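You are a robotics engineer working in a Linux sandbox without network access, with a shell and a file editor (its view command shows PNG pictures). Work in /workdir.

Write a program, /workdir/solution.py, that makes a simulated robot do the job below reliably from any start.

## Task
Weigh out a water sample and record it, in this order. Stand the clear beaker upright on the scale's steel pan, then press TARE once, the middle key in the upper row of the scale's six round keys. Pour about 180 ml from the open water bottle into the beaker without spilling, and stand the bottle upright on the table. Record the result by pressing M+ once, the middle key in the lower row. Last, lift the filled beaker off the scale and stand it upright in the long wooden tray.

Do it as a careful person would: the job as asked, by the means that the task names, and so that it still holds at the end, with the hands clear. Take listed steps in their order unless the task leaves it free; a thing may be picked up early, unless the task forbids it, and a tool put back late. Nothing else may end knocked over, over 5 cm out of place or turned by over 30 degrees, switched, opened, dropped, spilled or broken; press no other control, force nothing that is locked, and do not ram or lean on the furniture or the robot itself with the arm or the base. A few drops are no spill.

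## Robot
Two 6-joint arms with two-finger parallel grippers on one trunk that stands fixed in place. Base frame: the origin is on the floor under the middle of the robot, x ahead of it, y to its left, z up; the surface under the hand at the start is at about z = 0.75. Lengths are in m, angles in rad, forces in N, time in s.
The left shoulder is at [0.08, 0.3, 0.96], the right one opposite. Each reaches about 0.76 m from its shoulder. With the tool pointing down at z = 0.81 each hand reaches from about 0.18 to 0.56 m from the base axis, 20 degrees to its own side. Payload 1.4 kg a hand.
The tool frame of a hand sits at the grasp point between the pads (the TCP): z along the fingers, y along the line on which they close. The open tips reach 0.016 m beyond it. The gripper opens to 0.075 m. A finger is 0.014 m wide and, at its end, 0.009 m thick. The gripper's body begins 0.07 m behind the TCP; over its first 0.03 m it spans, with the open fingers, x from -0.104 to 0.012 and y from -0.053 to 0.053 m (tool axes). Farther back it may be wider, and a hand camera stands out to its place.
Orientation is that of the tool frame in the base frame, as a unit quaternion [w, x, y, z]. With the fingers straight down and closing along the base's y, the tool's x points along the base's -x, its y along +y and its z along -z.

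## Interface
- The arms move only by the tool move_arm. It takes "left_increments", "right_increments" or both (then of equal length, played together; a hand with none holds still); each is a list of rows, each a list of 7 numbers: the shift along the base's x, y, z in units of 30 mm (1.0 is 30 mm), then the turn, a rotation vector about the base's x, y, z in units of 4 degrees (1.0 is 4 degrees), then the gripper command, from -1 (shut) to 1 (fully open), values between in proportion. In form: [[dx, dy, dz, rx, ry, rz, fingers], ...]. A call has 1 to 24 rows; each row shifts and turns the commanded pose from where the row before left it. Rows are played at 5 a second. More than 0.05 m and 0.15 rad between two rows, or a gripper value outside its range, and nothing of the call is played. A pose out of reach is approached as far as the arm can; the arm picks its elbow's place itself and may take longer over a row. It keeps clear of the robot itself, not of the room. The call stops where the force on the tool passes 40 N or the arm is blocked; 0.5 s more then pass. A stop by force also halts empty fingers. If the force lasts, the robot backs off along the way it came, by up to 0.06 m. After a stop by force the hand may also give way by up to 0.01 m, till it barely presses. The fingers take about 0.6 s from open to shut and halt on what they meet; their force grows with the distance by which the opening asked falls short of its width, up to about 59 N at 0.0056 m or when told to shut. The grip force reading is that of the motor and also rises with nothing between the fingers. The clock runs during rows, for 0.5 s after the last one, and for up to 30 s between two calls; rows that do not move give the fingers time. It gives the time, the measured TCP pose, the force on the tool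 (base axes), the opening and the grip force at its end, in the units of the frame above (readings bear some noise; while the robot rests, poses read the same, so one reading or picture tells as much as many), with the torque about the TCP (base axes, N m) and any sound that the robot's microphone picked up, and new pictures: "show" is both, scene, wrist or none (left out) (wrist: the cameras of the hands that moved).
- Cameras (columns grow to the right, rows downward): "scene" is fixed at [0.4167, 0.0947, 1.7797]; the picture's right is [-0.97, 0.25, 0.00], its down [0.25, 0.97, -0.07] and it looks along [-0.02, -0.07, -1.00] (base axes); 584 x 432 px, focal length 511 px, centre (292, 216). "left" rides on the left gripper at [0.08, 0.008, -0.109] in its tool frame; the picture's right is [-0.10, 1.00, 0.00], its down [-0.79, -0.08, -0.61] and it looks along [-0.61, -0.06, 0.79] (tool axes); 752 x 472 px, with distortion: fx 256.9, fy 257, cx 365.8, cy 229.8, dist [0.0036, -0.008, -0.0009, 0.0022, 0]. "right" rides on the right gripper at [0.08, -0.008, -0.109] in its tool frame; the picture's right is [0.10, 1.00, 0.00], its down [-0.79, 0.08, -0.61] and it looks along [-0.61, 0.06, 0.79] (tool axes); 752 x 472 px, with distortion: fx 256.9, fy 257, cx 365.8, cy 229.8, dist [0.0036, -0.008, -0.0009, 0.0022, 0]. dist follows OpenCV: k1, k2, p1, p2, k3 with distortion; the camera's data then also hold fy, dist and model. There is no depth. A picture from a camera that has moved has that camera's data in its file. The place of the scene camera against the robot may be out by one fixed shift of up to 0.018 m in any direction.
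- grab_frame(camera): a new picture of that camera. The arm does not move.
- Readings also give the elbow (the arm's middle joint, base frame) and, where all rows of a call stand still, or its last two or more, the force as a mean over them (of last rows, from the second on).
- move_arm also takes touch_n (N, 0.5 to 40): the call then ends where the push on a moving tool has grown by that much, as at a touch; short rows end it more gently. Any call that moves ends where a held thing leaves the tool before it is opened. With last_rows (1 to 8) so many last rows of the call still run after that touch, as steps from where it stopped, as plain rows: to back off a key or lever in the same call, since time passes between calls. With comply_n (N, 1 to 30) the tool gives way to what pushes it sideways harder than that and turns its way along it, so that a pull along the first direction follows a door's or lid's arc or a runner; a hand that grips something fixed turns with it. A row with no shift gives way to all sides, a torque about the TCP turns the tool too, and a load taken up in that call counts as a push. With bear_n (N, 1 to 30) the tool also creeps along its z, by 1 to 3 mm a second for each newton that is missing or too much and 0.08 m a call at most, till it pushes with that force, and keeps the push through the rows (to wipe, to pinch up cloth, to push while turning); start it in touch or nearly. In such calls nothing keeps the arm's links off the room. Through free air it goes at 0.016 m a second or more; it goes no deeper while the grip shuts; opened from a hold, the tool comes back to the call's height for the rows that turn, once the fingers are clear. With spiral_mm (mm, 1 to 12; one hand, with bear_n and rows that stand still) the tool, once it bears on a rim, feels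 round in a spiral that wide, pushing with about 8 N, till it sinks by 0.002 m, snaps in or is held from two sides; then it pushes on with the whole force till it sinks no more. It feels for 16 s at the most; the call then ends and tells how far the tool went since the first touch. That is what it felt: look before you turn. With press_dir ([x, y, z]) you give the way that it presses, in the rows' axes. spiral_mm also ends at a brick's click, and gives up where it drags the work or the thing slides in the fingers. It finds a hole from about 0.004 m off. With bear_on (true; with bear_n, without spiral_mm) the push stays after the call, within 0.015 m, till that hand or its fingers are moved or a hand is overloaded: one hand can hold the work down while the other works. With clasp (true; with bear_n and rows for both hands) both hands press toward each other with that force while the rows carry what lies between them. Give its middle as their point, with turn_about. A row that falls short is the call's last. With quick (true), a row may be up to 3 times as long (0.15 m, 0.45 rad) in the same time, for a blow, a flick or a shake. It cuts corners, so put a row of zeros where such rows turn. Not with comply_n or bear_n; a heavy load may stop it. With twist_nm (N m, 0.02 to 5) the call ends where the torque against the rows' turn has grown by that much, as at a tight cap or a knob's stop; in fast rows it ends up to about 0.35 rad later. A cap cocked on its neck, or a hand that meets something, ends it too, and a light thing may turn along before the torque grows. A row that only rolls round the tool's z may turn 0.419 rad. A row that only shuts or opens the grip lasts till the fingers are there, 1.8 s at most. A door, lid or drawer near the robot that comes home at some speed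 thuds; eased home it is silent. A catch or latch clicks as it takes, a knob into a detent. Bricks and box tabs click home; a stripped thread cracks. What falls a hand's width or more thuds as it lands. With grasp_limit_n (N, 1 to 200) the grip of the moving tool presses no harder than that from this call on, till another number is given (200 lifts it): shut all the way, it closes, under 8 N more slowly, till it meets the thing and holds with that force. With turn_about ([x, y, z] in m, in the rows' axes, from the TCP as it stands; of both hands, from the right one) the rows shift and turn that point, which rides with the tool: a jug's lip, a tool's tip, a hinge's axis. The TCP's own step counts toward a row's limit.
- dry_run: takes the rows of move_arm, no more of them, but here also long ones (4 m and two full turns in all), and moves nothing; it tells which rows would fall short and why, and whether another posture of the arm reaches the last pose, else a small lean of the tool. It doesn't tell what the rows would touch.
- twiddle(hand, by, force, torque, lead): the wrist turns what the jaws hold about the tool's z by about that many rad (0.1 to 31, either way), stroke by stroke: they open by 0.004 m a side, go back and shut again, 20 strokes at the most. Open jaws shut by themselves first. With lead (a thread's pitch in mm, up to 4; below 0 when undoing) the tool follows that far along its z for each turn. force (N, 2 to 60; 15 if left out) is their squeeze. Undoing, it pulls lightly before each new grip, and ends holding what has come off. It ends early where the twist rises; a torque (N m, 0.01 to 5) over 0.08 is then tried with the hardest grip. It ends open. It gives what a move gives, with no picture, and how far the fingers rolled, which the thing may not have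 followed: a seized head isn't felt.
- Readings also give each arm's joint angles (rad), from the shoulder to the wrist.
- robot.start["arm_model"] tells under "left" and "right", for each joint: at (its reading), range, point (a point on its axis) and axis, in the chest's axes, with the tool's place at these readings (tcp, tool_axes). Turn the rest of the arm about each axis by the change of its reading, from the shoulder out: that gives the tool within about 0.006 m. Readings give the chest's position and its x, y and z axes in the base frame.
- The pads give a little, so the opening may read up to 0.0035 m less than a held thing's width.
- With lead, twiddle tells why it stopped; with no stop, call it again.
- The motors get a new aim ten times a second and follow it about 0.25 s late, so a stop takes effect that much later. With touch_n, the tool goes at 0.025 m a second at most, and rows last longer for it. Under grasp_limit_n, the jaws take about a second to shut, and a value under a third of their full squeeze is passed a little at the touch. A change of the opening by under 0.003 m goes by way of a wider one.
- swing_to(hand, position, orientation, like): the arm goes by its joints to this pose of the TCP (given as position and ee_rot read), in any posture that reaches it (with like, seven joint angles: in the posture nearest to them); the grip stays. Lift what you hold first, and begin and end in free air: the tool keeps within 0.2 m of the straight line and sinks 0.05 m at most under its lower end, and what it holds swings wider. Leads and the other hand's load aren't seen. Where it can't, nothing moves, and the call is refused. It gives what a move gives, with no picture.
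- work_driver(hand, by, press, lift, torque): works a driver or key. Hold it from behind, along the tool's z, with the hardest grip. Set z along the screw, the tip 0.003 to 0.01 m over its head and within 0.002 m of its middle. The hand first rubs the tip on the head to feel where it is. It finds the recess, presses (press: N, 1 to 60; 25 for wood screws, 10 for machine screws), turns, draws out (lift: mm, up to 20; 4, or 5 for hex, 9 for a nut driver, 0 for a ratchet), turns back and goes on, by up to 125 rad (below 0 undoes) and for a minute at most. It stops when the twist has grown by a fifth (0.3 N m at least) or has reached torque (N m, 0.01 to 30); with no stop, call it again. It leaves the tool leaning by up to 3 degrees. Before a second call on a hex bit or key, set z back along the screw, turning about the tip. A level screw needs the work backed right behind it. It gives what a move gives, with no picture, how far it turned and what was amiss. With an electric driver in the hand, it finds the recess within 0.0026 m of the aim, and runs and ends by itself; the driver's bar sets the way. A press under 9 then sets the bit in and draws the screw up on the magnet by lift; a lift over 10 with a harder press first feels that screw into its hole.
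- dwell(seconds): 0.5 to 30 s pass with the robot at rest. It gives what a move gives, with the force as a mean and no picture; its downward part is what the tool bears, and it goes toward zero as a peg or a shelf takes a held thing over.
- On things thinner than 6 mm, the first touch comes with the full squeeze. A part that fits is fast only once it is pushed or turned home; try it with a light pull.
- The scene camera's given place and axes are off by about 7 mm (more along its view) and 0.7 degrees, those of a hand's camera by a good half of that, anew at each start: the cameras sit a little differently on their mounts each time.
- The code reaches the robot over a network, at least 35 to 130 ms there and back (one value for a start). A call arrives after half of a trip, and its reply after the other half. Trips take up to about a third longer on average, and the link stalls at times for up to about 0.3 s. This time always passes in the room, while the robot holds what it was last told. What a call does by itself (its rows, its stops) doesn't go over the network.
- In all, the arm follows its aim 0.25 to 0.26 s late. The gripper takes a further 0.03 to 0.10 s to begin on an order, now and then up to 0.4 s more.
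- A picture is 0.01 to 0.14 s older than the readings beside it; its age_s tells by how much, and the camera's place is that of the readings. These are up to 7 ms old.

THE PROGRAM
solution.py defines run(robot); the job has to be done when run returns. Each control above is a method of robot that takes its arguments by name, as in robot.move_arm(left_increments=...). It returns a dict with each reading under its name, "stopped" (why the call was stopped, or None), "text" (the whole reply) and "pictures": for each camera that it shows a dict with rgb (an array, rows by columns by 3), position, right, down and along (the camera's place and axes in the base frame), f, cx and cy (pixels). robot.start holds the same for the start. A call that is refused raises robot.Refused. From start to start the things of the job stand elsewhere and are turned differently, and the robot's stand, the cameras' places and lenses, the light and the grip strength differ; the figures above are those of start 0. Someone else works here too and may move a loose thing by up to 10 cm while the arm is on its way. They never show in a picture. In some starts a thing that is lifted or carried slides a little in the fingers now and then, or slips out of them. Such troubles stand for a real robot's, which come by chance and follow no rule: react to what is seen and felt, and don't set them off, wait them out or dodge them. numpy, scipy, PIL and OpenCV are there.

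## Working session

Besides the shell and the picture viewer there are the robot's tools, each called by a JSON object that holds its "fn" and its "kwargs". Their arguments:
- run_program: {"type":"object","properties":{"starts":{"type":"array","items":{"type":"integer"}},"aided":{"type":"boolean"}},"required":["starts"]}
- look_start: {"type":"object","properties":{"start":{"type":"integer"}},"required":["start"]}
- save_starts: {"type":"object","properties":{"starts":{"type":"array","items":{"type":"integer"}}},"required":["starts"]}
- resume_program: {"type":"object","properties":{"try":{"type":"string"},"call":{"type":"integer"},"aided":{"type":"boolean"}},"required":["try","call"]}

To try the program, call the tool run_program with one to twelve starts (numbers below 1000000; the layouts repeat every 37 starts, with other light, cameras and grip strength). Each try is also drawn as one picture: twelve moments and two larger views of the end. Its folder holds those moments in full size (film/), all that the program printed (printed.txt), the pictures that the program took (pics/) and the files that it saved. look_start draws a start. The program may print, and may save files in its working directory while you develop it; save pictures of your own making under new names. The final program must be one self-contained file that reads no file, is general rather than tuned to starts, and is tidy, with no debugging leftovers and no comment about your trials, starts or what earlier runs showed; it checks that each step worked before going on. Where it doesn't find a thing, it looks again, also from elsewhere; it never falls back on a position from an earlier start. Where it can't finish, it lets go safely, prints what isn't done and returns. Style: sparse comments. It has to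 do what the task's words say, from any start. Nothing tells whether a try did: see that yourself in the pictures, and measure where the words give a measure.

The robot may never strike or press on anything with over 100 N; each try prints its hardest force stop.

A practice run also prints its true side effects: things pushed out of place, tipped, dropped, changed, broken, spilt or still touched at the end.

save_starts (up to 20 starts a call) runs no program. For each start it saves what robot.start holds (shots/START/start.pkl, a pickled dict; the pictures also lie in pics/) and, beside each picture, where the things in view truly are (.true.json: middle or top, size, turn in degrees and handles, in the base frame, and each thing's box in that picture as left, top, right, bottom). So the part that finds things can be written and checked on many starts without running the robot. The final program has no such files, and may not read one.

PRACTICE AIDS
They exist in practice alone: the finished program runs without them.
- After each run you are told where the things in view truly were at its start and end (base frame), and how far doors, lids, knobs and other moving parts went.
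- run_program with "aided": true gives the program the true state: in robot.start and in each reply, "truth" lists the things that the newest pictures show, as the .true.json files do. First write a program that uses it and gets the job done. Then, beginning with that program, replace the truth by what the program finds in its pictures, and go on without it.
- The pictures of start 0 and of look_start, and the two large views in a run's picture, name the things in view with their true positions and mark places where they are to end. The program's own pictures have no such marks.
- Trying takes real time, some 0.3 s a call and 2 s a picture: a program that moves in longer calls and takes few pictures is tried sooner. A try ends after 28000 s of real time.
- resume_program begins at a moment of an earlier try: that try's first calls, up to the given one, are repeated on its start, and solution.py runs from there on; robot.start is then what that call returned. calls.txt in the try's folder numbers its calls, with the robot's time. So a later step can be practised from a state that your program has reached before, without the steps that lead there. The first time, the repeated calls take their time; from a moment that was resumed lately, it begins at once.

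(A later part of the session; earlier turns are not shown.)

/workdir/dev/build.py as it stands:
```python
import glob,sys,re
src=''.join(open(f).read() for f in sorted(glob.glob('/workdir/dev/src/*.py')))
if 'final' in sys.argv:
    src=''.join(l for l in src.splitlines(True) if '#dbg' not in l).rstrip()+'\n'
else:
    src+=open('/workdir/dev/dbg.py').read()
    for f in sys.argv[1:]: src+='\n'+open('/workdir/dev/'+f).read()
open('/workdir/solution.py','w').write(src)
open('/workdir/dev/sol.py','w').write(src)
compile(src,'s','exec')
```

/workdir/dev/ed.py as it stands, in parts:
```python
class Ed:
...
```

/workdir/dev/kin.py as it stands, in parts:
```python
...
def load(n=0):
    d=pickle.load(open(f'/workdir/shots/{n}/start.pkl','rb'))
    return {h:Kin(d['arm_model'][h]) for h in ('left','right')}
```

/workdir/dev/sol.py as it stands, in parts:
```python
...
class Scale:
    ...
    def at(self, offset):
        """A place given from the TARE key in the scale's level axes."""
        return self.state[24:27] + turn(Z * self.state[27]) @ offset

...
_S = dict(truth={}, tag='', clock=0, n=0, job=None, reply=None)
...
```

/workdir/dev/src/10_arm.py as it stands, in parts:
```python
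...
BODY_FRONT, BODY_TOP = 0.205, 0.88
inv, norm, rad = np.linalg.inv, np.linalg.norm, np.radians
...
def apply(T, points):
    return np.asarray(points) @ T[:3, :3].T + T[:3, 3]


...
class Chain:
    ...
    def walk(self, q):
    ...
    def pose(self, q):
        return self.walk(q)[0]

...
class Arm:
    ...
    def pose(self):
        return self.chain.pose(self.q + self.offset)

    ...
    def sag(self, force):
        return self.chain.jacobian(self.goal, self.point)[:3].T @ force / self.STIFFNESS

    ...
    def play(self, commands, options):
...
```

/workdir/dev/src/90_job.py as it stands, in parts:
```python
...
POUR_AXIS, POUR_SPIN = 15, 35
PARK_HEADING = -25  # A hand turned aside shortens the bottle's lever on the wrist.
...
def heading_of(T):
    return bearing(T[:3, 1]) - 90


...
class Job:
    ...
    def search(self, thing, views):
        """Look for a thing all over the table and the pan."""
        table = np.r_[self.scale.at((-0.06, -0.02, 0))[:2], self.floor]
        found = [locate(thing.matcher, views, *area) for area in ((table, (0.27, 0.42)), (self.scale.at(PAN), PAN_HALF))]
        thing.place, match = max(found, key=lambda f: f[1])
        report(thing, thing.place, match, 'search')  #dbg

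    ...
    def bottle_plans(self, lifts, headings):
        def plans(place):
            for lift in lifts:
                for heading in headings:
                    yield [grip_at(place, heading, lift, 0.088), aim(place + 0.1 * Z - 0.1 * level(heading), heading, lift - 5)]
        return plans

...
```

```bash
cd /workdir/dev; for d in ../runs/019_* ../runs/024_* ../runs/015_* ../runs/014_*; do echo $d $(grep -h "\] grip" $d/out.txt | sed 's/.*grip/|/'); done; cat src/20_view.py; cat ed.py
```

```text
../runs/019_start45 | -60 65 0.088 | 0 80 0.088 | 31 60 0.075 | 42 60 0.075
../runs/019_start47 | 0 75 0.088 | 0 80 0.088 | 22 65 0.075 | 38 65 0.075
../runs/019_start48 | -60 65 0.088 | 0 80 0.088 | 26 65 0.075 | 46 65 0.075
../runs/019_start49 | -60 65 0.088 | 0 80 0.088 | 21 55 0.075 | 43 55 0.075
../runs/019_start51 | -60 65 0.088 | 0 80 0.088 | 32 65 0.075 | 45 65 0.075
../runs/019_start53 | -60 65 0.088 | 0 80 0.088 | 27 55 0.075 | 43 55 0.075
../runs/019_start54 | -60 65 0.088 | -15 80 0.088 | 21 55 0.075 | -15 80 0.088 | 45 55 0.075
../runs/019_start55 | 0 75 0.088
../runs/024_start55 | 0 75 0.088
../runs/024_start57 | -60 65 0.088
../runs/024_start58 | -30 70 0.088
../runs/024_start59 | 0 75 0.088
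../runs/024_start60 | 0 75 0.088
../runs/024_start61 | -60 65 0.088
../runs/024_start62 | -60 65 0.088
../runs/024_start64 | 0 75 0.088
../runs/015_start15 | -60 65 0.088 | 0 80 0.088 | 23 71 0.082 | 42 71 0.082
../runs/015_start2 | 0 75 0.088 | 0 80 0.088 | 22 65 0.075 | 38 65 0.075
../runs/015_start26 | -60 65 0.088 | -15 80 0.088 | 23 55 0.075 | 45 55 0.075
../runs/015_start35 | -60 65 0.088 | 0 80 0.088 | 18 78 0.082 | 42 55 0.075
../runs/015_start5 | -60 65 0.088 | 0 80 0.088 | 34 65 0.075 | 44 65 0.075
../runs/015_start7 | 0 75 0.088 | 0 80 0.088 | 13 60 0.075 | 43 60 0.075
../runs/014_start1
../runs/014_start15
../runs/014_start2
../runs/014_start3
../runs/014_start35
../runs/014_start4
../runs/014_start7
../runs/014_start9
def camera_frame(picture):
    axes = np.array([picture["right"], picture["down"], picture["along"]]).T
    return frame(Rotation.from_matrix(axes).as_matrix(), picture["position"])


def blur(image, sigma):
    return cv2.GaussianBlur(image, (0, 0), sigma, borderType=cv2.BORDER_REPLICATE)


def sample(image, pixels):
    flat = np.nan_to_num(pixels).astype(np.float32).reshape(-1, pixels.shape[-2], 2)
    values = cv2.remap(image, flat, None, cv2.INTER_LINEAR, borderMode=cv2.BORDER_REPLICATE)
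    return values.reshape(pixels.shape[:-1] + image.shape[2:])


def outline(corners, spacing):
    """Evenly spaced points along a run of straight edges."""
    corners = np.asarray(corners, float)
    return np.concatenate([np.linspace(a, b, max(1, round(norm(b - a) / spacing)), endpoint=False)
                           for a, b in zip(corners, corners[1:])] + [corners[-1:]])


class View:
    """A picture of a hand camera; its place follows the arm's calibration."""

    def __init__(self, arm, picture):
        self.arm = arm
        self.rgb = picture["rgb"].astype(np.float32)
        self.q = arm.chain.solve(camera_frame(picture) @ inv(arm.given_mount), arm.q)[0]
        self.gap = arm.gap
        self.focal = np.array([picture["f"], picture.get("fy", picture["f"])])
        self.centre = np.array([picture["cx"], picture["cy"]])
        self.distortion = np.array(picture.get("dist", np.zeros(5)), float)
        keep(self)  #dbg

    @property
    def tool(self):
        return self.arm.chain.pose(self.q + self.arm.offset)

    @property
    def pose(self):
        return self.tool @ self.arm.mount

    def project(self, points, pose=None):
        local = apply(inv(self.pose if pose is None else pose), points)
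        depth = np.maximum(local[..., 2], 1e-3)
        x, y = np.clip(local[..., 0] / depth, -2, 2), np.clip(local[..., 1] / depth, -2, 2)
        k1, k2, p1, p2, k3 = self.distortion
        r = np.minimum(x * x + y * y, 4)
        gain = 1 + r * (k1 + r * (k2 + r * k3))
        bent = [x * gain + 2 * p1 * x * y + p2 * (r + 2 * x * x), y * gain + p1 * (r + 2 * y * y) + 2 * p2 * x * y]
        return np.stack(bent, -1) * self.focal + self.centre

    def ray(self, pixel):
        K = np.array([[self.focal[0], 0, self.centre[0]], [0, self.focal[1], self.centre[1]], [0, 0, 1]])
        x, y = cv2.undistortPoints(np.array([[pixel]], float), K, self.distortion)[0, 0]
        return self.pose[:3, :3] @ [x, y, 1] / norm([x, y, 1])

    def at_height(self, pixel, z):
        eye, ray = self.pose[:3, 3], self.ray(pixel)
        return eye + ray * (z - eye[2]) / ray[2]

    def inside(self, pixels):
        rows, columns = self.rgb.shape[:2]
        return np.all((pixels > 1) & (pixels < [columns - 2, rows - 2]), axis=-1)


FINGER = np.array([[-0.018, 0.0375, 0.002], [-0.006, 0.0375, 0.016], [0.006, 0.0375, 0.016],
                   [0.006, 0.0405, 0.016], [0.006, 0.0445, -0.009], [0.006, 0.050, -0.024]])
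OPEN_TIPS = np.array([[0.006, -0.039, 0.016], [0.006, 0.039, 0.016]])


def find_fingertips(view):
    """Pixels of the open fingertips: they stay dark and in place while the room moves behind them."""
    image = blur(np.sqrt(np.max(view.arm.backdrop, axis=0)), 0.7)
    slope = np.dstack(np.gradient(image)[::-1])
    tips = []
    for side, tip in zip((-1, 1), view.project(OPEN_TIPS, view.arm.given_mount)):
        edge = outline(view.project(FINGER * [1, side, 1], view.arm.given_mount), 1.5)
        outward = np.gradient(edge, axis=0)[:, ::-1] * [side, -side]
        outward /= norm(outward, axis=1)[:, None]
        best = np.zeros(2)
        for reach, step in ((24, 1), (1.5, 0.125)):
            span = np.arange(-reach, reach + step, step)
            shifts = best + np.dstack(np.meshgrid(span, span)).reshape(-1, 2)
            scores = (sample(slope, edge + shifts[:, None]) * outward).sum(-1).mean(-1)
            best = shifts[scores.argmax()]
        if scores.max() < 0.25:
            return None
        tips.append(tip + best)
    return np.array(tips)


class Ed:
    def __init__(e,f): e.f='/workdir/dev/'+f;e.s=open(e.f).read()
    def __enter__(e): return e
    def __exit__(e,t,*a):
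        if t is None: open(e.f,'w').write(e.s)
    def __call__(e,a,b):
        assert e.s.count(a)==1,(e.s.count(a),a)
        e.s=e.s.replace(a,b)
    def cut(e,a,b,new):
        i=e.s.index(a);j=e.s.index(b,i) if b else len(e.s);e.s=e.s[:i]+new+e.s[j:]
```

```bash
cd /workdir/dev; python - <<'E'
from ed import Ed
with Ed('src/10_arm.py') as e:
    e('''    FRICTION = rad([0.2, 0.6, 0.45, 0.3, 0.35, 0.25])
''','''    FRICTION = rad([0.2, 0.6, 0.45, 0.3, 0.35, 0.25])
    STRAIN = rad(4.7)
''')
    e('''        self.held, self.clicks = None, 0
''','''        self.held, self.clicks, self.wall = None, 0, np.inf
''')
    e('''        eye = apply(self.chain.pose(q), self.given_mount[:3, 3])
        miss = max(miss, min(BODY_FRONT - eye[0], BODY_TOP - eye[2]))
''','''        T, joints, _ = self.chain.walk(q + self.offset)
        eye = apply(T, self.mount[:3, 3])
        miss = max(miss, min(BODY_FRONT - eye[0], BODY_TOP - eye[2]), joints[:, 1].max() + WRIST_RADIUS - self.wall)
''')
    e('''BODY_FRONT, BODY_TOP = 0.205, 0.88
''','''BODY_FRONT, BODY_TOP, WRIST_RADIUS = 0.205, 0.88, 0.04
''')
    e('''        for first in range(0, len(commands), 24):
            self.play(commands[first:first + 24], options)
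''','''        # A call that ends with a joint far from its command counts as blocked, so friction is left a share of the load.
        lead = self.sag(force) + self.way * self.FRICTION
        slack = np.clip(lead, -self.STRAIN, self.STRAIN) - lead
        for first in range(0, len(commands), 23):
            part = commands[first:first + 23]
            self.play(part + [part[-1] + slack] if slack.any() else part, options)
''')
with Ed('src/90_job.py') as e:
    e('''PARK_HEADING = -25  # A hand turned aside shortens the bottle's lever on the wrist.
''','')
    e('''PARK = np.array([-0.032, 0.33, -0.07])
''','''PARK, WALL = np.array([-0.032, 0.33, -0.07]), np.array([0, 0.405, 0])
''')
    e('''        self.search(self.bottle, views)
''','''        self.left.wall = self.scale.at(WALL)[1]
        self.search(self.bottle, views)
''')
    e('self.scale.heading + PARK_HEADING)','self.scale.heading)')
    e('''    def bottle_plans(self, lifts, headings):''','''    def bottle_plans(self, lifts):''')
    e('for heading in headings:','for heading in (0, -15, -30, -45, -60):')
    e('self.bottle_plans((75, 70, 65), (0, -15, -30, -45, -60))','self.bottle_plans((70, 65, 75))')
    e('self.bottle_plans((80, 75), self.scale.heading + PARK_HEADING + np.array([0, -10, 5]))','self.bottle_plans((80, 75))')
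    e('self.scale.heading + POUR_AXIS - POUR_SPIN)','heading_of(arm.planned))')
with Ed('fake.py') as e:
    e('''    if s>4.45: print''','''    wy=max(self.chain.walk(c)[1][:,1].max() for c in commands)-F.T0['tare key']['centre'][1]
    if wy>.355: print(' ',sol._S['tag'],'WALL %.3f'%wy,end=';')
    if s>5.2: print''')
E
python build.py; time python fake.py all 2>&1 | cut -c1-330
```

```text
/workdir/dev/fake.py:47: RuntimeWarning: invalid value encountered in arccos
  tilt=np.degrees(np.arccos((j.left.pose@j.bottle.in_hand)[2,2]));F.g=max(F.g,np.interp(tilt,(76,80,90),(0,60,280)));return int(F.g)

start 0   survey left little room 0.11;  bottle stage 0 little room 0.11;  bottle stage 1 little room 0.11;  bottle in grip -60 65 0.088;  bottle in grip 0 80 0.088;  bottle lift strain 5.5 8;  bottle lift strain 5.5 10;Done: 176 g of water weighed out and recorded.

start 1   survey left little room 0.09;  bottle stage 0 little room 0.09;  bottle stage 1 little room 0.09;  bottle in grip -60 65 0.088;  bottle in grip 0 80 0.088;  bottle lift strain 5.5 8;  bottle lift strain 5.5 10;Done: 176 g of water weighed out and recorded.

start 2   bottle in grip 0 70 0.088;  bottle in grip 0 80 0.088;  bottle lift strain 5.5 8;  bottle lift strain 5.5 10;Done: 176 g of water weighed out and recorded.

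start 3   bottle in grip -60 65 0.088;  bottle in grip 0 80 0.088;  bottle lift strain 5.4 8;  bottle lift strain 5.4 10;Done: 176 g of water weighed out and recorded.

start 4   bottle in grip -60 65 0.088;  bottle in grip 0 80 0.088;  bottle lift strain 5.5 8;  bottle lift strain 5.5 10;Done: 176 g of water weighed out and recorded.

start 5   bottle in grip -60 65 0.088;  bottle in grip 0 80 0.088;  bottle lift strain 5.4 8;  bottle lift strain 5.4 10;Done: 176 g of water weighed out and recorded.

start 6   survey left little room 0.09;  bottle stage 0 little room 0.09;  bottle stage 1 little room 0.09;  bottle in grip -60 65 0.088;  bottle in grip 0 80 0.088;  bottle lift strain 5.5 8;  bottle lift strain 5.5 10;Done: 176 g of water weighed out and recorded.

start 7   bottle in grip 0 70 0.088;  bottle in grip 0 80 0.088;  bottle lift strain 5.5 8;  bottle lift strain 5.5 10;Done: 176 g of water weighed out and recorded.

start 8   survey left little room 0.08;  bottle stage 0 little room 0.08;  bottle stage 1 little room 0.08;  bottle in grip -60 65 0.088;  bottle in grip 0 80 0.088;  bottle lift strain 5.5 8;  bottle lift strain 5.5 10;Done: 176 g of water weighed out and recorded.

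start 9   survey left little room 0.07;  bottle stage 0 little room 0.07;  bottle stage 1 little room 0.07;  bottle in grip -60 65 0.088;  bottle in grip 0 75 0.088;  bottle lift strain 5.3 8;  bottle lift strain 5.3 10;Done: 176 g of water weighed out and recorded.

start 10   bottle in grip 0 70 0.088;  bottle in grip 0 80 0.088;  bottle lift strain 5.5 8;  bottle lift strain 5.5 10;Done: 176 g of water weighed out and recorded.

start 11   bottle in grip -60 65 0.088;  bottle in grip 0 80 0.088;  bottle lift strain 5.4 8;  bottle lift strain 5.4 10;Done: 176 g of water weighed out and recorded.

start 12   survey left little room 0.09;  bottle stage 0 little room 0.09;  bottle stage 1 little room 0.09;  bottle in grip -60 65 0.088;  bottle in grip 0 80 0.088;  bottle lift strain 5.5 8;  bottle lift strain 5.5 10;Done: 176 g of water weighed out and recorded.

start 13   bottle in grip -60 65 0.088;  bottle in grip 0 75 0.088;  bottle lift strain 5.3 8;  bottle lift strain 5.3 10;Done: 176 g of water weighed out and recorded.

start 14   survey left little room 0.11;  bottle stage 0 little room 0.11;  bottle stage 1 little room 0.11;  bottle in grip -60 65 0.088;  bottle in grip 0 80 0.088;  bottle lift strain 5.4 8;  bottle lift strain 5.4 10;Done: 176 g of water weighed out and recorded.

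start 15   bottle in grip -60 65 0.088;  bottle in grip 0 80 0.088;  press little room 0.08;  bottle lift strain 5.4 8;  bottle lift strain 5.4 10;Done: 176 g of water weighed out and recorded.

start 16   bottle in grip -60 65 0.088;  bottle in grip 0 80 0.088;  bottle lift strain 5.5 8;  bottle lift strain 5.5 10;Done: 176 g of water weighed out and recorded.

start 17   bottle in grip -60 65 0.088;  bottle in grip 0 75 0.088;  bottle lift strain 5.3 8;  bottle lift strain 5.3 10;Done: 176 g of water weighed out and recorded.

start 18   bottle in grip 0 70 0.088;  bottle in grip 0 80 0.088;  bottle lift strain 5.5 8;  bottle lift strain 5.5 10;Done: 176 g of water weighed out and recorded.

start 19   bottle in grip 0 70 0.088;  bottle in grip 0 80 0.088;  bottle lift strain 5.5 8;  bottle lift strain 5.5 10;Done: 176 g of water weighed out and recorded.

start 20   bottle in grip -60 65 0.088;  bottle in grip 0 80 0.088;  bottle lift strain 5.5 8;  bottle lift strain 5.5 10;Done: 176 g of water weighed out and recorded.

start 21   bottle in grip -30 70 0.088;  bottle in grip 0 80 0.088;  bottle lift strain 5.5 8;  bottle lift strain 5.5 10;Done: 176 g of water weighed out and recorded.

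start 22   bottle in grip 0 70 0.088;  bottle in grip 0 80 0.088;  bottle lift strain 5.4 8;  bottle lift strain 5.4 10;Done: 176 g of water weighed out and recorded.

start 23   bottle in grip 0 70 0.088;  bottle in grip 0 80 0.088;  bottle lift strain 5.5 8;  bottle lift strain 5.5 10;Done: 176 g of water weighed out and recorded.

start 24   survey left little room 0.09;  bottle stage 0 little room 0.09;  bottle stage 1 little room 0.09;  bottle in grip -60 65 0.088;  bottle in grip 0 75 0.088;  bottle lift strain 5.3 8;  bottle lift strain 5.3 10;Done: 176 g of water weighed out and recorded.

start 25   survey left little room 0.07;  bottle stage 0 little room 0.07;  bottle stage 1 little room 0.07;  bottle in grip -60 65 0.088;  bottle in grip 0 75 0.088;  bottle lift strain 5.3 8;  bottle lift strain 5.3 10;Done: 176 g of water weighed out and recorded.

start 26   survey left little room 0.05;  bottle stage 0 little room 0.05;  bottle stage 1 little room 0.05;  bottle in grip -60 65 0.088;  bottle in grip 0 75 0.088;  bottle lift strain 5.3 8;  bottle lift strain 5.3 10;Done: 176 g of water weighed out and recorded.

start 27   bottle in grip 0 70 0.088;  bottle in grip 0 80 0.088;  bottle lift strain 5.5 8;  bottle lift strain 5.5 10;Done: 176 g of water weighed out and recorded.

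start 28   bottle in grip -30 70 0.088;  bottle in grip 0 80 0.088;  bottle lift strain 5.5 8;  bottle lift strain 5.5 10;Done: 176 g of water weighed out and recorded.

start 29   survey left little room 0.1;  bottle stage 0 little room 0.1;  bottle stage 1 little room 0.1;  bottle in grip -60 65 0.088;  bottle in grip 0 80 0.088;  bottle lift strain 5.5 8;  bottle lift strain 5.5 10;Done: 176 g of water weighed out and recorded.

start 30   bottle in grip 0 70 0.088;  bottle in grip 0 80 0.088;  bottle lift strain 5.5 8;  bottle lift strain 5.5 10;Done: 176 g of water weighed out and recorded.

start 31   bottle in grip -60 65 0.088;  bottle in grip 0 80 0.088;  press little room 0.08;  bottle lift strain 5.4 8;  bottle lift strain 5.4 10;Done: 176 g of water weighed out and recorded.

start 32   survey left little room 0.11;  bottle stage 0 little room 0.11;  bottle stage 1 little room 0.11;  bottle in grip -60 65 0.088;  bottle in grip 0 80 0.088;  bottle lift strain 5.5 8;  bottle lift strain 5.5 10;Done: 176 g of water weighed out and recorded.

start 33   bottle in grip -60 65 0.088;  bottle in grip 0 80 0.088;  bottle lift strain 5.5 8;  bottle lift strain 5.5 10;Done: 176 g of water weighed out and recorded.

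start 34   bottle in grip -60 65 0.088;  bottle in grip 0 80 0.088;  bottle lift strain 5.5 8;  bottle lift strain 5.5 10;Done: 176 g of water weighed out and recorded.

start 35   bottle in grip -60 65 0.088;  bottle in grip 0 80 0.088;  bottle lift strain 5.5 8;  bottle lift strain 5.5 10;Done: 176 g of water weighed out and recorded.

start 36   bottle in grip 0 70 0.088;  bottle in grip 0 75 0.088;  bottle lift strain 5.3 8;  bottle lift strain 5.3 10;Done: 176 g of water weighed out and recorded.
135 102
real	3m15.297s
user	3m6.207s
sys	0m0.881s
```

{"fn": "run_program", "kwargs": {"starts": [55,58,59,61,62,64], "aided": true}}

```text
start 55: the program ran to its end; ended at 444 s after 310 calls; force stops 0; side effects: none; picture: runs/025_start55/film.png
truly, at the start (base frame, m): lab beaker middle [0.624, -0.09, 0.797], turned -86.0 degrees; weighing surface top [0.588, 0.177, 0.857], turned 0.0 degrees; tare key middle [0.65, 0.047, 0.821], slid to -0.0 (shut 0.0, open 0.001); water bottle middle [0.495, -0.092, 0.856], turned -150.0 degrees; work table top [0.807, -0.2, 0.75], turned 0.0 degrees; weight tray top [0.54, -0.21, 0.756], turned 0.0 degrees; steel weighing bowl middle [0.45, -0.35, 0.774], turned 0.0 degrees; scale power switch middle [0.47, 0.141, 0.805], turned to 12.0 degrees (shut -12.0, open 12.0); wooden weight tray middle [0.54, -0.21, 0.758], turned 0.0 degrees; steel scale pan middle [0.588, 0.177, 0.851], turned 0.0 degrees; bench scale middle [0.588, 0.151, 0.802], turned 0.0 degrees; ballast tub middle [0.528, -0.512, 0.793], turned 28.0 degrees; nut middle [0.713, -0.351, 0.758], turned 31.0 degrees; yellow sample dish middle [0.72, -0.34, 0.763], turned 0.0 degrees; nut middle [0.722, -0.346, 0.766], turned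 17.0 degrees; unit key middle [0.668, 0.047, 0.821], slid to -0.0 (shut 0.0, open 0.001)
truly, at the end (base frame, m): lab beaker middle [0.551, 0.147, 0.904], turned -66.0 degrees; tare key middle [0.65, 0.047, 0.821], slid to -0.0 (shut 0.0, open 0.001); water bottle middle [0.61, 0.356, 0.856], turned -146.0 degrees; work table top [0.807, -0.2, 0.75], turned 0.0 degrees; memory plus key middle [0.645, 0.032, 0.809], slid to -0.0 (shut 0.0, open 0.001); weight tray top [0.54, -0.21, 0.756], turned 0.0 degrees; steel scale pan middle [0.588, 0.177, 0.851], turned 0.0 degrees; wooden weight tray middle [0.54, -0.21, 0.758], turned 0.0 degrees; pieces key middle [0.627, 0.032, 0.809], slid to -0.0 (shut 0.0, open 0.001); zero key middle [0.632, 0.047, 0.821], slid to -0.0 (shut 0.0, open 0.001); bench scale middle [0.588, 0.151, 0.802], turned 0.0 degrees; cal key middle [0.663, 0.032, 0.809], slid to -0.0 (shut 0.0, open 0.001); steel weighing bowl middle [0.45, -0.35, 0.774], turned 0.0 degrees; unit key middle [0.668, 0.047, 0.821], slid to -0.0 (shut 0.0, open 0.001); scale power switch middle [0.47, 0.141, 0.805], turned to 12.0 degrees (shut -12.0, open 12.0); yellow sample dish middle [0.72, -0.34, 0.763], turned 0.0 degrees
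truly, parts that move: tare key slides from 0 (shut) to 1 (open) mm: -0 at the start, -0 to 1.1 on the way, -0 at the end; scale power switch turns from -12 (shut) to 12 (open) degrees: 12 at the start, 12 to 12 on the way, 12 at the end; unit key slides from 0 (shut) to 1 (open) mm: -0 at the start, -0 to -0 on the way, -0 at the end; cal key slides from 0 (shut) to 1 (open) mm: -0 at the start, -0 to -0 on the way, -0 at the end; pieces key slides from 0 (shut) to 1 (open) mm: -0 at the start, -0 to -0 on the way, -0 at the end; zero key slides from 0 (shut) to 1 (open) mm: -0 at the start, -0 to -0 on the way, -0 at the end; memory plus key slides from 0 (shut) to 1 (open) mm: -0 at the start, -0 to -0 on the way, -0 at the end; weight case lid turns from 0 (shut) to 105 (open) degrees: -0 at the start, -0 to -0 on the way, -0 at the end
Setback: the left arm did not get there (stopped in row 10 (left hand): the arm was blocked; the commanded pose is now the measured one).
Setback: the left arm did not get there (stopped in row 10 (left hand): the arm was blocked; the commanded pose is now the measured one).
Setback: the display does not show the sample.
Stopped because the place is out of the left arm's reach. Not done: pour the sample and stand the bottle on the table; press M+; stand the beaker in the tray.

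start 58: the program ran to its end; ended at 357 s after 254 calls; force stops 0; side effects: none; picture: runs/025_start58/film.png
truly, at the start (base frame, m): lab beaker middle [0.692, -0.072, 0.797], turned 160.0 degrees; weighing surface top [0.588, 0.177, 0.857], turned 0.0 degrees; tare key middle [0.65, 0.047, 0.821], slid to -0.0 (shut 0.0, open 0.001); water bottle middle [0.419, -0.063, 0.856], turned -74.0 degrees; work table top [0.807, -0.2, 0.75], turned 0.0 degrees; memory plus key middle [0.645, 0.032, 0.809], slid to -0.0 (shut 0.0, open 0.001); weight tray top [0.54, -0.21, 0.756], turned 0.0 degrees; steel weighing bowl middle [0.45, -0.35, 0.774], turned 0.0 degrees; scale power switch middle [0.47, 0.141, 0.805], turned to 12.0 degrees (shut -12.0, open 12.0); wooden weight tray middle [0.54, -0.21, 0.758], turned 0.0 degrees; steel scale pan middle [0.588, 0.177, 0.851], turned 0.0 degrees; bench scale middle [0.588, 0.151, 0.802], turned 0.0 degrees; ballast tub middle [0.528, -0.512, 0.793], turned 28.0 degrees; nut middle [0.703, -0.337, 0.758], turned 13.0 degrees; soup spoon middle [0.625, -0.55, 0.759], turned 79.0 degrees; nut middle [0.713, -0.351, 0.758], turned 31.0 degrees
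truly, at the end (base frame, m): lab beaker middle [0.536, -0.204, 0.803], turned 151.0 degrees; weighing surface top [0.588, 0.177, 0.857], turned 0.0 degrees; tare key middle [0.65, 0.047, 0.821], slid to -0.0 (shut 0.0, open 0.001); water bottle middle [0.616, 0.379, 0.856], turned -44.0 degrees; work table top [0.807, -0.2, 0.75], turned 0.0 degrees; weight tray top [0.54, -0.21, 0.756], turned 0.0 degrees; steel weighing bowl middle [0.45, -0.35, 0.774], turned 0.0 degrees; wooden weight tray middle [0.54, -0.21, 0.758], turned 0.0 degrees; scale power switch middle [0.47, 0.141, 0.805], turned to 12.0 degrees (shut -12.0, open 12.0); steel scale pan middle [0.588, 0.177, 0.851], turned 0.0 degrees; bench scale middle [0.588, 0.151, 0.802], turned 0.0 degrees; ballast tub middle [0.528, -0.512, 0.793], turned 28.0 degrees; nut middle [0.703, -0.337, 0.758], turned 13.0 degrees; pieces key middle [0.627, 0.032, 0.809], slid to -0.0 (shut 0.0, open 0.001); zero key middle [0.632, 0.047, 0.821], slid to -0.0 (shut 0.0, open 0.001); nut middle [0.713, -0.351, 0.758], turned 31.0 degrees
truly, parts that move: tare key slides from 0 (shut) to 1 (open) mm: -0 at the start, -0 to 1 on the way, -0 at the end; memory plus key slides from 0 (shut) to 1 (open) mm: -0 at the start, -0 to 0.9 on the way, -0 at the end; scale power switch turns from -12 (shut) to 12 (open) degrees: 12 at the start, 12 to 12 on the way, 12 at the end; zero key slides from 0 (shut) to 1 (open) mm: -0 at the start, -0 to -0 on the way, -0 at the end; pieces key slides from 0 (shut) to 1 (open) mm: -0 at the start, -0 to -0 on the way, -0 at the end; cal key slides from 0 (shut) to 1 (open) mm: -0 at the start, -0 to -0 on the way, -0 at the end; unit key slides from 0 (shut) to 1 (open) mm: -0 at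 the start, -0 to -0 on the way, -0 at the end; weight case lid turns from 0 (shut) to 105 (open) degrees: -0 at the start, -0 to -0 on the way, -0 at the end
Done: 178 g of water weighed out and recorded.

start 59: the program ran to its end; ended at 373 s after 256 calls; force stops 0; side effects: none; picture: runs/025_start59/film.png
truly, at the start (base frame, m): lab beaker middle [0.68, -0.012, 0.797], turned 90.0 degrees; weighing surface top [0.588, 0.227, 0.857], turned 0.0 degrees; tare key middle [0.65, 0.097, 0.821], slid to -0.0 (shut 0.0, open 0.001); water bottle middle [0.446, -0.01, 0.856], turned -107.0 degrees; work table top [0.807, -0.15, 0.75], turned 0.0 degrees; memory plus key middle [0.645, 0.082, 0.809], slid to -0.0 (shut 0.0, open 0.001); weight tray top [0.54, -0.16, 0.756], turned 0.0 degrees; steel weighing bowl middle [0.45, -0.3, 0.774], turned 0.0 degrees; scale power switch middle [0.47, 0.191, 0.805], turned to 12.0 degrees (shut -12.0, open 12.0); steel scale pan middle [0.588, 0.227, 0.851], turned 0.0 degrees; bench scale middle [0.588, 0.201, 0.802], turned 0.0 degrees; ballast tub middle [0.528, -0.462, 0.793], turned 28.0 degrees; wooden weight tray middle [0.54, -0.16, 0.758], turned 0.0 degrees; soup spoon middle [0.625, -0.5, 0.759], turned 79.0 degrees; zero key middle [0.632, 0.097, 0.821], slid to -0.0 (shut 0.0, open 0.001); pieces key middle [0.627, 0.082, 0.809], slid to -0.0 (shut 0.0, open 0.001)
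truly, at the end (base frame, m): lab beaker middle [0.531, -0.155, 0.803], turned 81.0 degrees; weighing surface top [0.588, 0.227, 0.857], turned 0.0 degrees; water bottle middle [0.616, 0.425, 0.856], turned -109.0 degrees; work table top [0.807, -0.15, 0.75], turned 0.0 degrees; weight tray top [0.54, -0.16, 0.756], turned 0.0 degrees; steel weighing bowl middle [0.45, -0.3, 0.774], turned 0.0 degrees; scale power switch middle [0.47, 0.191, 0.805], turned to 12.0 degrees (shut -12.0, open 12.0); wooden weight tray middle [0.54, -0.16, 0.758], turned 0.0 degrees; steel scale pan middle [0.588, 0.227, 0.851], turned 0.0 degrees; bench scale middle [0.588, 0.201, 0.802], turned 0.0 degrees; ballast tub middle [0.528, -0.462, 0.793], turned 28.0 degrees; nut middle [0.703, -0.287, 0.758], turned 13.0 degrees; zero key middle [0.632, 0.097, 0.821], slid to -0.0 (shut 0.0, open 0.001); nut middle [0.713, -0.301, 0.758], turned 31.0 degrees; nut middle [0.722, -0.296, 0.766], turned 17.0 degrees; yellow sample dish middle [0.72, -0.29, 0.763], turned 0.0 degrees
truly, parts that move: tare key slides from 0 (shut) to 1 (open) mm: -0 at the start, -0 to 1.1 on the way, -0 at the end; memory plus key slides from 0 (shut) to 1 (open) mm: -0 at the start, -0 to 0.9 on the way, -0 at the end; scale power switch turns from -12 (shut) to 12 (open) degrees: 12 at the start, 12 to 12 on the way, 12 at the end; zero key slides from 0 (shut) to 1 (open) mm: -0 at the start, -0 to -0 on the way, -0 at the end; pieces key slides from 0 (shut) to 1 (open) mm: -0 at the start, -0 to -0 on the way, -0 at the end; cal key slides from 0 (shut) to 1 (open) mm: -0 at the start, -0 to -0 on the way, -0 at the end; unit key slides from 0 (shut) to 1 (open) mm: -0 at the start, -0 to -0 on the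 way, -0 at the end; weight case lid turns from 0 (shut) to 105 (open) degrees: -0 at the start, -0 to -0 on the way, -0 at the end
Done: 182 g of water weighed out and recorded.

start 61: the program ran to its end; ended at 389 s after 273 calls; force stops 0; side effects: none; picture: runs/025_start61/film.png
truly, at the start (base frame, m): lab beaker middle [0.53, -0.06, 0.797], turned 103.0 degrees; weighing surface top [0.538, 0.177, 0.857], turned 0.0 degrees; tare key middle [0.6, 0.047, 0.821], slid to -0.0 (shut 0.0, open 0.001); water bottle middle [0.376, 0.009, 0.856], turned 1.0 degrees; work table top [0.757, -0.2, 0.75], turned 0.0 degrees; weight tray top [0.49, -0.21, 0.756], turned 0.0 degrees; steel weighing bowl middle [0.4, -0.35, 0.774], turned 0.0 degrees; scale power switch middle [0.42, 0.141, 0.805], turned to 12.0 degrees (shut -12.0, open 12.0); wooden weight tray middle [0.49, -0.21, 0.758], turned 0.0 degrees; steel scale pan middle [0.538, 0.177, 0.851], turned 0.0 degrees; bench scale middle [0.538, 0.151, 0.802], turned 0.0 degrees; ballast tub middle [0.478, -0.512, 0.793], turned 28.0 degrees; nut middle [0.653, -0.337, 0.758], turned 13.0 degrees; nut middle [0.663, -0.351, 0.758], turned 31.0 degrees; nut middle [0.672, -0.346, 0.766], turned 17.0 degrees; yellow sample dish middle [0.67, -0.34, 0.763], turned 0.0 degrees
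truly, at the end (base frame, m): lab beaker middle [0.492, -0.207, 0.803], turned 92.0 degrees; weighing surface top [0.538, 0.177, 0.857], turned 0.0 degrees; water bottle middle [0.567, 0.373, 0.856], turned 61.0 degrees; work table top [0.757, -0.2, 0.75], turned 0.0 degrees; memory plus key middle [0.595, 0.032, 0.809], slid to -0.0 (shut 0.0, open 0.001); weight tray top [0.49, -0.21, 0.756], turned 0.0 degrees; steel weighing bowl middle [0.4, -0.35, 0.774], turned 0.0 degrees; steel scale pan middle [0.538, 0.177, 0.851], turned 0.0 degrees; wooden weight tray middle [0.49, -0.21, 0.758], turned 0.0 degrees; scale power switch middle [0.42, 0.141, 0.805], turned to 12.0 degrees (shut -12.0, open 12.0); bench scale middle [0.538, 0.151, 0.802], turned 0.0 degrees; ballast tub middle [0.478, -0.512, 0.793], turned 28.0 degrees; nut middle [0.653, -0.337, 0.758], turned 13.0 degrees; zero key middle [0.582, 0.047, 0.821], slid to -0.0 (shut 0.0, open 0.001); pieces key middle [0.577, 0.032, 0.809], slid to -0.0 (shut 0.0, open 0.001); nut middle [0.663, -0.351, 0.758], turned 31.0 degrees
truly, parts that move: tare key slides from 0 (shut) to 1 (open) mm: -0 at the start, -0 to 1.1 on the way, -0 at the end; scale power switch turns from -12 (shut) to 12 (open) degrees: 12 at the start, 12 to 12 on the way, 12 at the end; zero key slides from 0 (shut) to 1 (open) mm: -0 at the start, -0 to -0 on the way, -0 at the end; cal key slides from 0 (shut) to 1 (open) mm: -0 at the start, -0 to -0 on the way, -0 at the end; unit key slides from 0 (shut) to 1 (open) mm: -0 at the start, -0 to -0 on the way, -0 at the end; memory plus key slides from 0 (shut) to 1 (open) mm: -0 at the start, -0 to 0.8 on the way, -0 at the end; pieces key slides from 0 (shut) to 1 (open) mm: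 -0 at the start, -0 to -0 on the way, -0 at the end; weight case lid turns from 0 (shut) to 105 (open) degrees: -0 at the start, -0 to -0 on the way, -0 at the end
Setback: the right arm did not get there (stopped in row 7 (right hand): the held thing left the tool; the commanded pose is now the measured one).
Done: 178 g of water weighed out and recorded.

start 62: the program ran to its end; ended at 364 s after 257 calls; force stops 0; side effects: none; picture: runs/025_start62/film.png
truly, at the start (base frame, m): lab beaker middle [0.607, -0.052, 0.797], turned 11.0 degrees; weighing surface top [0.538, 0.177, 0.857], turned 0.0 degrees; tare key middle [0.6, 0.047, 0.821], slid to -0.0 (shut 0.0, open 0.001); water bottle middle [0.368, 0.057, 0.856], turned -5.0 degrees; work table top [0.757, -0.2, 0.75], turned 0.0 degrees; memory plus key middle [0.595, 0.032, 0.809], slid to -0.0 (shut 0.0, open 0.001); weight tray top [0.466, -0.197, 0.756], turned 1.0 degrees; steel weighing bowl middle [0.4, -0.35, 0.774], turned 0.0 degrees; wooden weight tray middle [0.466, -0.197, 0.758], turned 1.0 degrees; scale power switch middle [0.42, 0.141, 0.805], turned to 12.0 degrees (shut -12.0, open 12.0); steel scale pan middle [0.538, 0.177, 0.851], turned 0.0 degrees; bench scale middle [0.538, 0.151, 0.802], turned 0.0 degrees; ballast tub middle [0.478, -0.512, 0.793], turned 28.0 degrees; nut middle [0.653, -0.337, 0.758], turned 13.0 degrees; nut middle [0.663, -0.351, 0.758], turned 31.0 degrees; nut middle [0.672, -0.346, 0.766], turned 17.0 degrees
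truly, at the end (base frame, m): lab beaker middle [0.46, -0.19, 0.803], turned 1.0 degrees; weighing surface top [0.538, 0.177, 0.857], turned 0.0 degrees; water bottle middle [0.559, 0.38, 0.856], turned 53.0 degrees; work table top [0.757, -0.2, 0.75], turned 0.0 degrees; weight tray top [0.466, -0.197, 0.756], turned 1.0 degrees; steel weighing bowl middle [0.4, -0.35, 0.774], turned 0.0 degrees; wooden weight tray middle [0.466, -0.197, 0.758], turned 1.0 degrees; steel scale pan middle [0.538, 0.177, 0.851], turned 0.0 degrees; scale power switch middle [0.42, 0.141, 0.805], turned to 12.0 degrees (shut -12.0, open 12.0); bench scale middle [0.538, 0.151, 0.802], turned 0.0 degrees; ballast tub middle [0.478, -0.512, 0.793], turned 28.0 degrees; nut middle [0.653, -0.337, 0.758], turned 13.0 degrees; nut middle [0.663, -0.351, 0.758], turned 31.0 degrees; nut middle [0.672, -0.346, 0.766], turned 17.0 degrees; yellow sample dish middle [0.67, -0.34, 0.763], turned 0.0 degrees; nut middle [0.672, -0.336, 0.758], turned 51.0 degrees
truly, parts that move: tare key slides from 0 (shut) to 1 (open) mm: -0 at the start, -0 to 1.1 on the way, -0 at the end; memory plus key slides from 0 (shut) to 1 (open) mm: -0 at the start, -0 to 0.8 on the way, -0 at the end; scale power switch turns from -12 (shut) to 12 (open) degrees: 12 at the start, 12 to 12 on the way, 12 at the end; zero key slides from 0 (shut) to 1 (open) mm: -0 at the start, -0 to -0 on the way, -0 at the end; pieces key slides from 0 (shut) to 1 (open) mm: -0 at the start, -0 to -0 on the way, -0 at the end; cal key slides from 0 (shut) to 1 (open) mm: -0 at the start, -0 to -0 on the way, -0 at the end; unit key slides from 0 (shut) to 1 (open) mm: -0 at the start, -0 to -0 on the way, -0 at the end; weight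 case lid turns from 0 (shut) to 105 (open) degrees: -0 at the start, -0 to -0 on the way, -0 at the end
Done: 177 g of water weighed out and recorded.

start 64: the program ran to its end; ended at 369 s after 256 calls; force stops 0; side effects: none; picture: runs/025_start64/film.png
truly, at the start (base frame, m): lab beaker middle [0.626, -0.078, 0.797], turned -17.0 degrees; weighing surface top [0.638, 0.177, 0.857], turned 0.0 degrees; tare key middle [0.7, 0.047, 0.821], slid to -0.0 (shut 0.0, open 0.001); water bottle middle [0.46, -0.088, 0.856], turned 16.0 degrees; work table top [0.857, -0.2, 0.75], turned 0.0 degrees; memory plus key middle [0.695, 0.032, 0.809], slid to -0.0 (shut 0.0, open 0.001); weight tray top [0.59, -0.21, 0.756], turned 0.0 degrees; steel weighing bowl middle [0.5, -0.35, 0.774], turned 0.0 degrees; scale power switch middle [0.52, 0.141, 0.805], turned to 12.0 degrees (shut -12.0, open 12.0); wooden weight tray middle [0.59, -0.21, 0.758], turned 0.0 degrees; steel scale pan middle [0.638, 0.177, 0.851], turned 0.0 degrees; bench scale middle [0.638, 0.151, 0.802], turned 0.0 degrees; ballast tub middle [0.578, -0.512, 0.793], turned 28.0 degrees; soup spoon middle [0.675, -0.55, 0.759], turned 79.0 degrees; nut middle [0.753, -0.337, 0.758], turned 13.0 degrees; zero key middle [0.682, 0.047, 0.821], slid to -0.0 (shut 0.0, open 0.001)
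truly, at the end (base frame, m): lab beaker middle [0.584, -0.202, 0.803], turned -28.0 degrees; weighing surface top [0.638, 0.177, 0.857], turned 0.0 degrees; tare key middle [0.7, 0.047, 0.821], slid to -0.0 (shut 0.0, open 0.001); water bottle middle [0.672, 0.375, 0.856], turned 15.0 degrees; work table top [0.857, -0.2, 0.75], turned 0.0 degrees; memory plus key middle [0.695, 0.032, 0.809], slid to -0.0 (shut 0.0, open 0.001); weight tray top [0.59, -0.21, 0.756], turned 0.0 degrees; steel weighing bowl middle [0.5, -0.35, 0.774], turned 0.0 degrees; wooden weight tray middle [0.59, -0.21, 0.758], turned 0.0 degrees; scale power switch middle [0.52, 0.141, 0.805], turned to 12.0 degrees (shut -12.0, open 12.0); steel scale pan middle [0.638, 0.177, 0.851], turned 0.0 degrees; bench scale middle [0.638, 0.151, 0.802], turned 0.0 degrees; ballast tub middle [0.578, -0.512, 0.793], turned 28.0 degrees; pieces key middle [0.677, 0.032, 0.809], slid to -0.0 (shut 0.0, open 0.001); nut middle [0.753, -0.337, 0.758], turned 13.0 degrees; zero key middle [0.682, 0.047, 0.821], slid to -0.0 (shut 0.0, open 0.001)
truly, parts that move: tare key slides from 0 (shut) to 1 (open) mm: -0 at the start, -0 to 0.7 on the way, -0 at the end; memory plus key slides from 0 (shut) to 1 (open) mm: -0 at the start, -0 to 1.1 on the way, -0 at the end; scale power switch turns from -12 (shut) to 12 (open) degrees: 12 at the start, 12 to 12 on the way, 12 at the end; zero key slides from 0 (shut) to 1 (open) mm: -0 at the start, -0 to -0 on the way, -0 at the end; pieces key slides from 0 (shut) to 1 (open) mm: -0 at the start, -0 to -0 on the way, -0 at the end; cal key slides from 0 (shut) to 1 (open) mm: -0 at the start, -0 to -0 on the way, -0 at the end; unit key slides from 0 (shut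) to 1 (open) mm: -0 at the start, -0 to -0 on the way, -0 at the end; weight case lid turns from 0 (shut) to 105 (open) degrees: -0 at the start, -0 to -0 on the way, -0 at the end
Done: 176 g of water weighed out and recorded.
```

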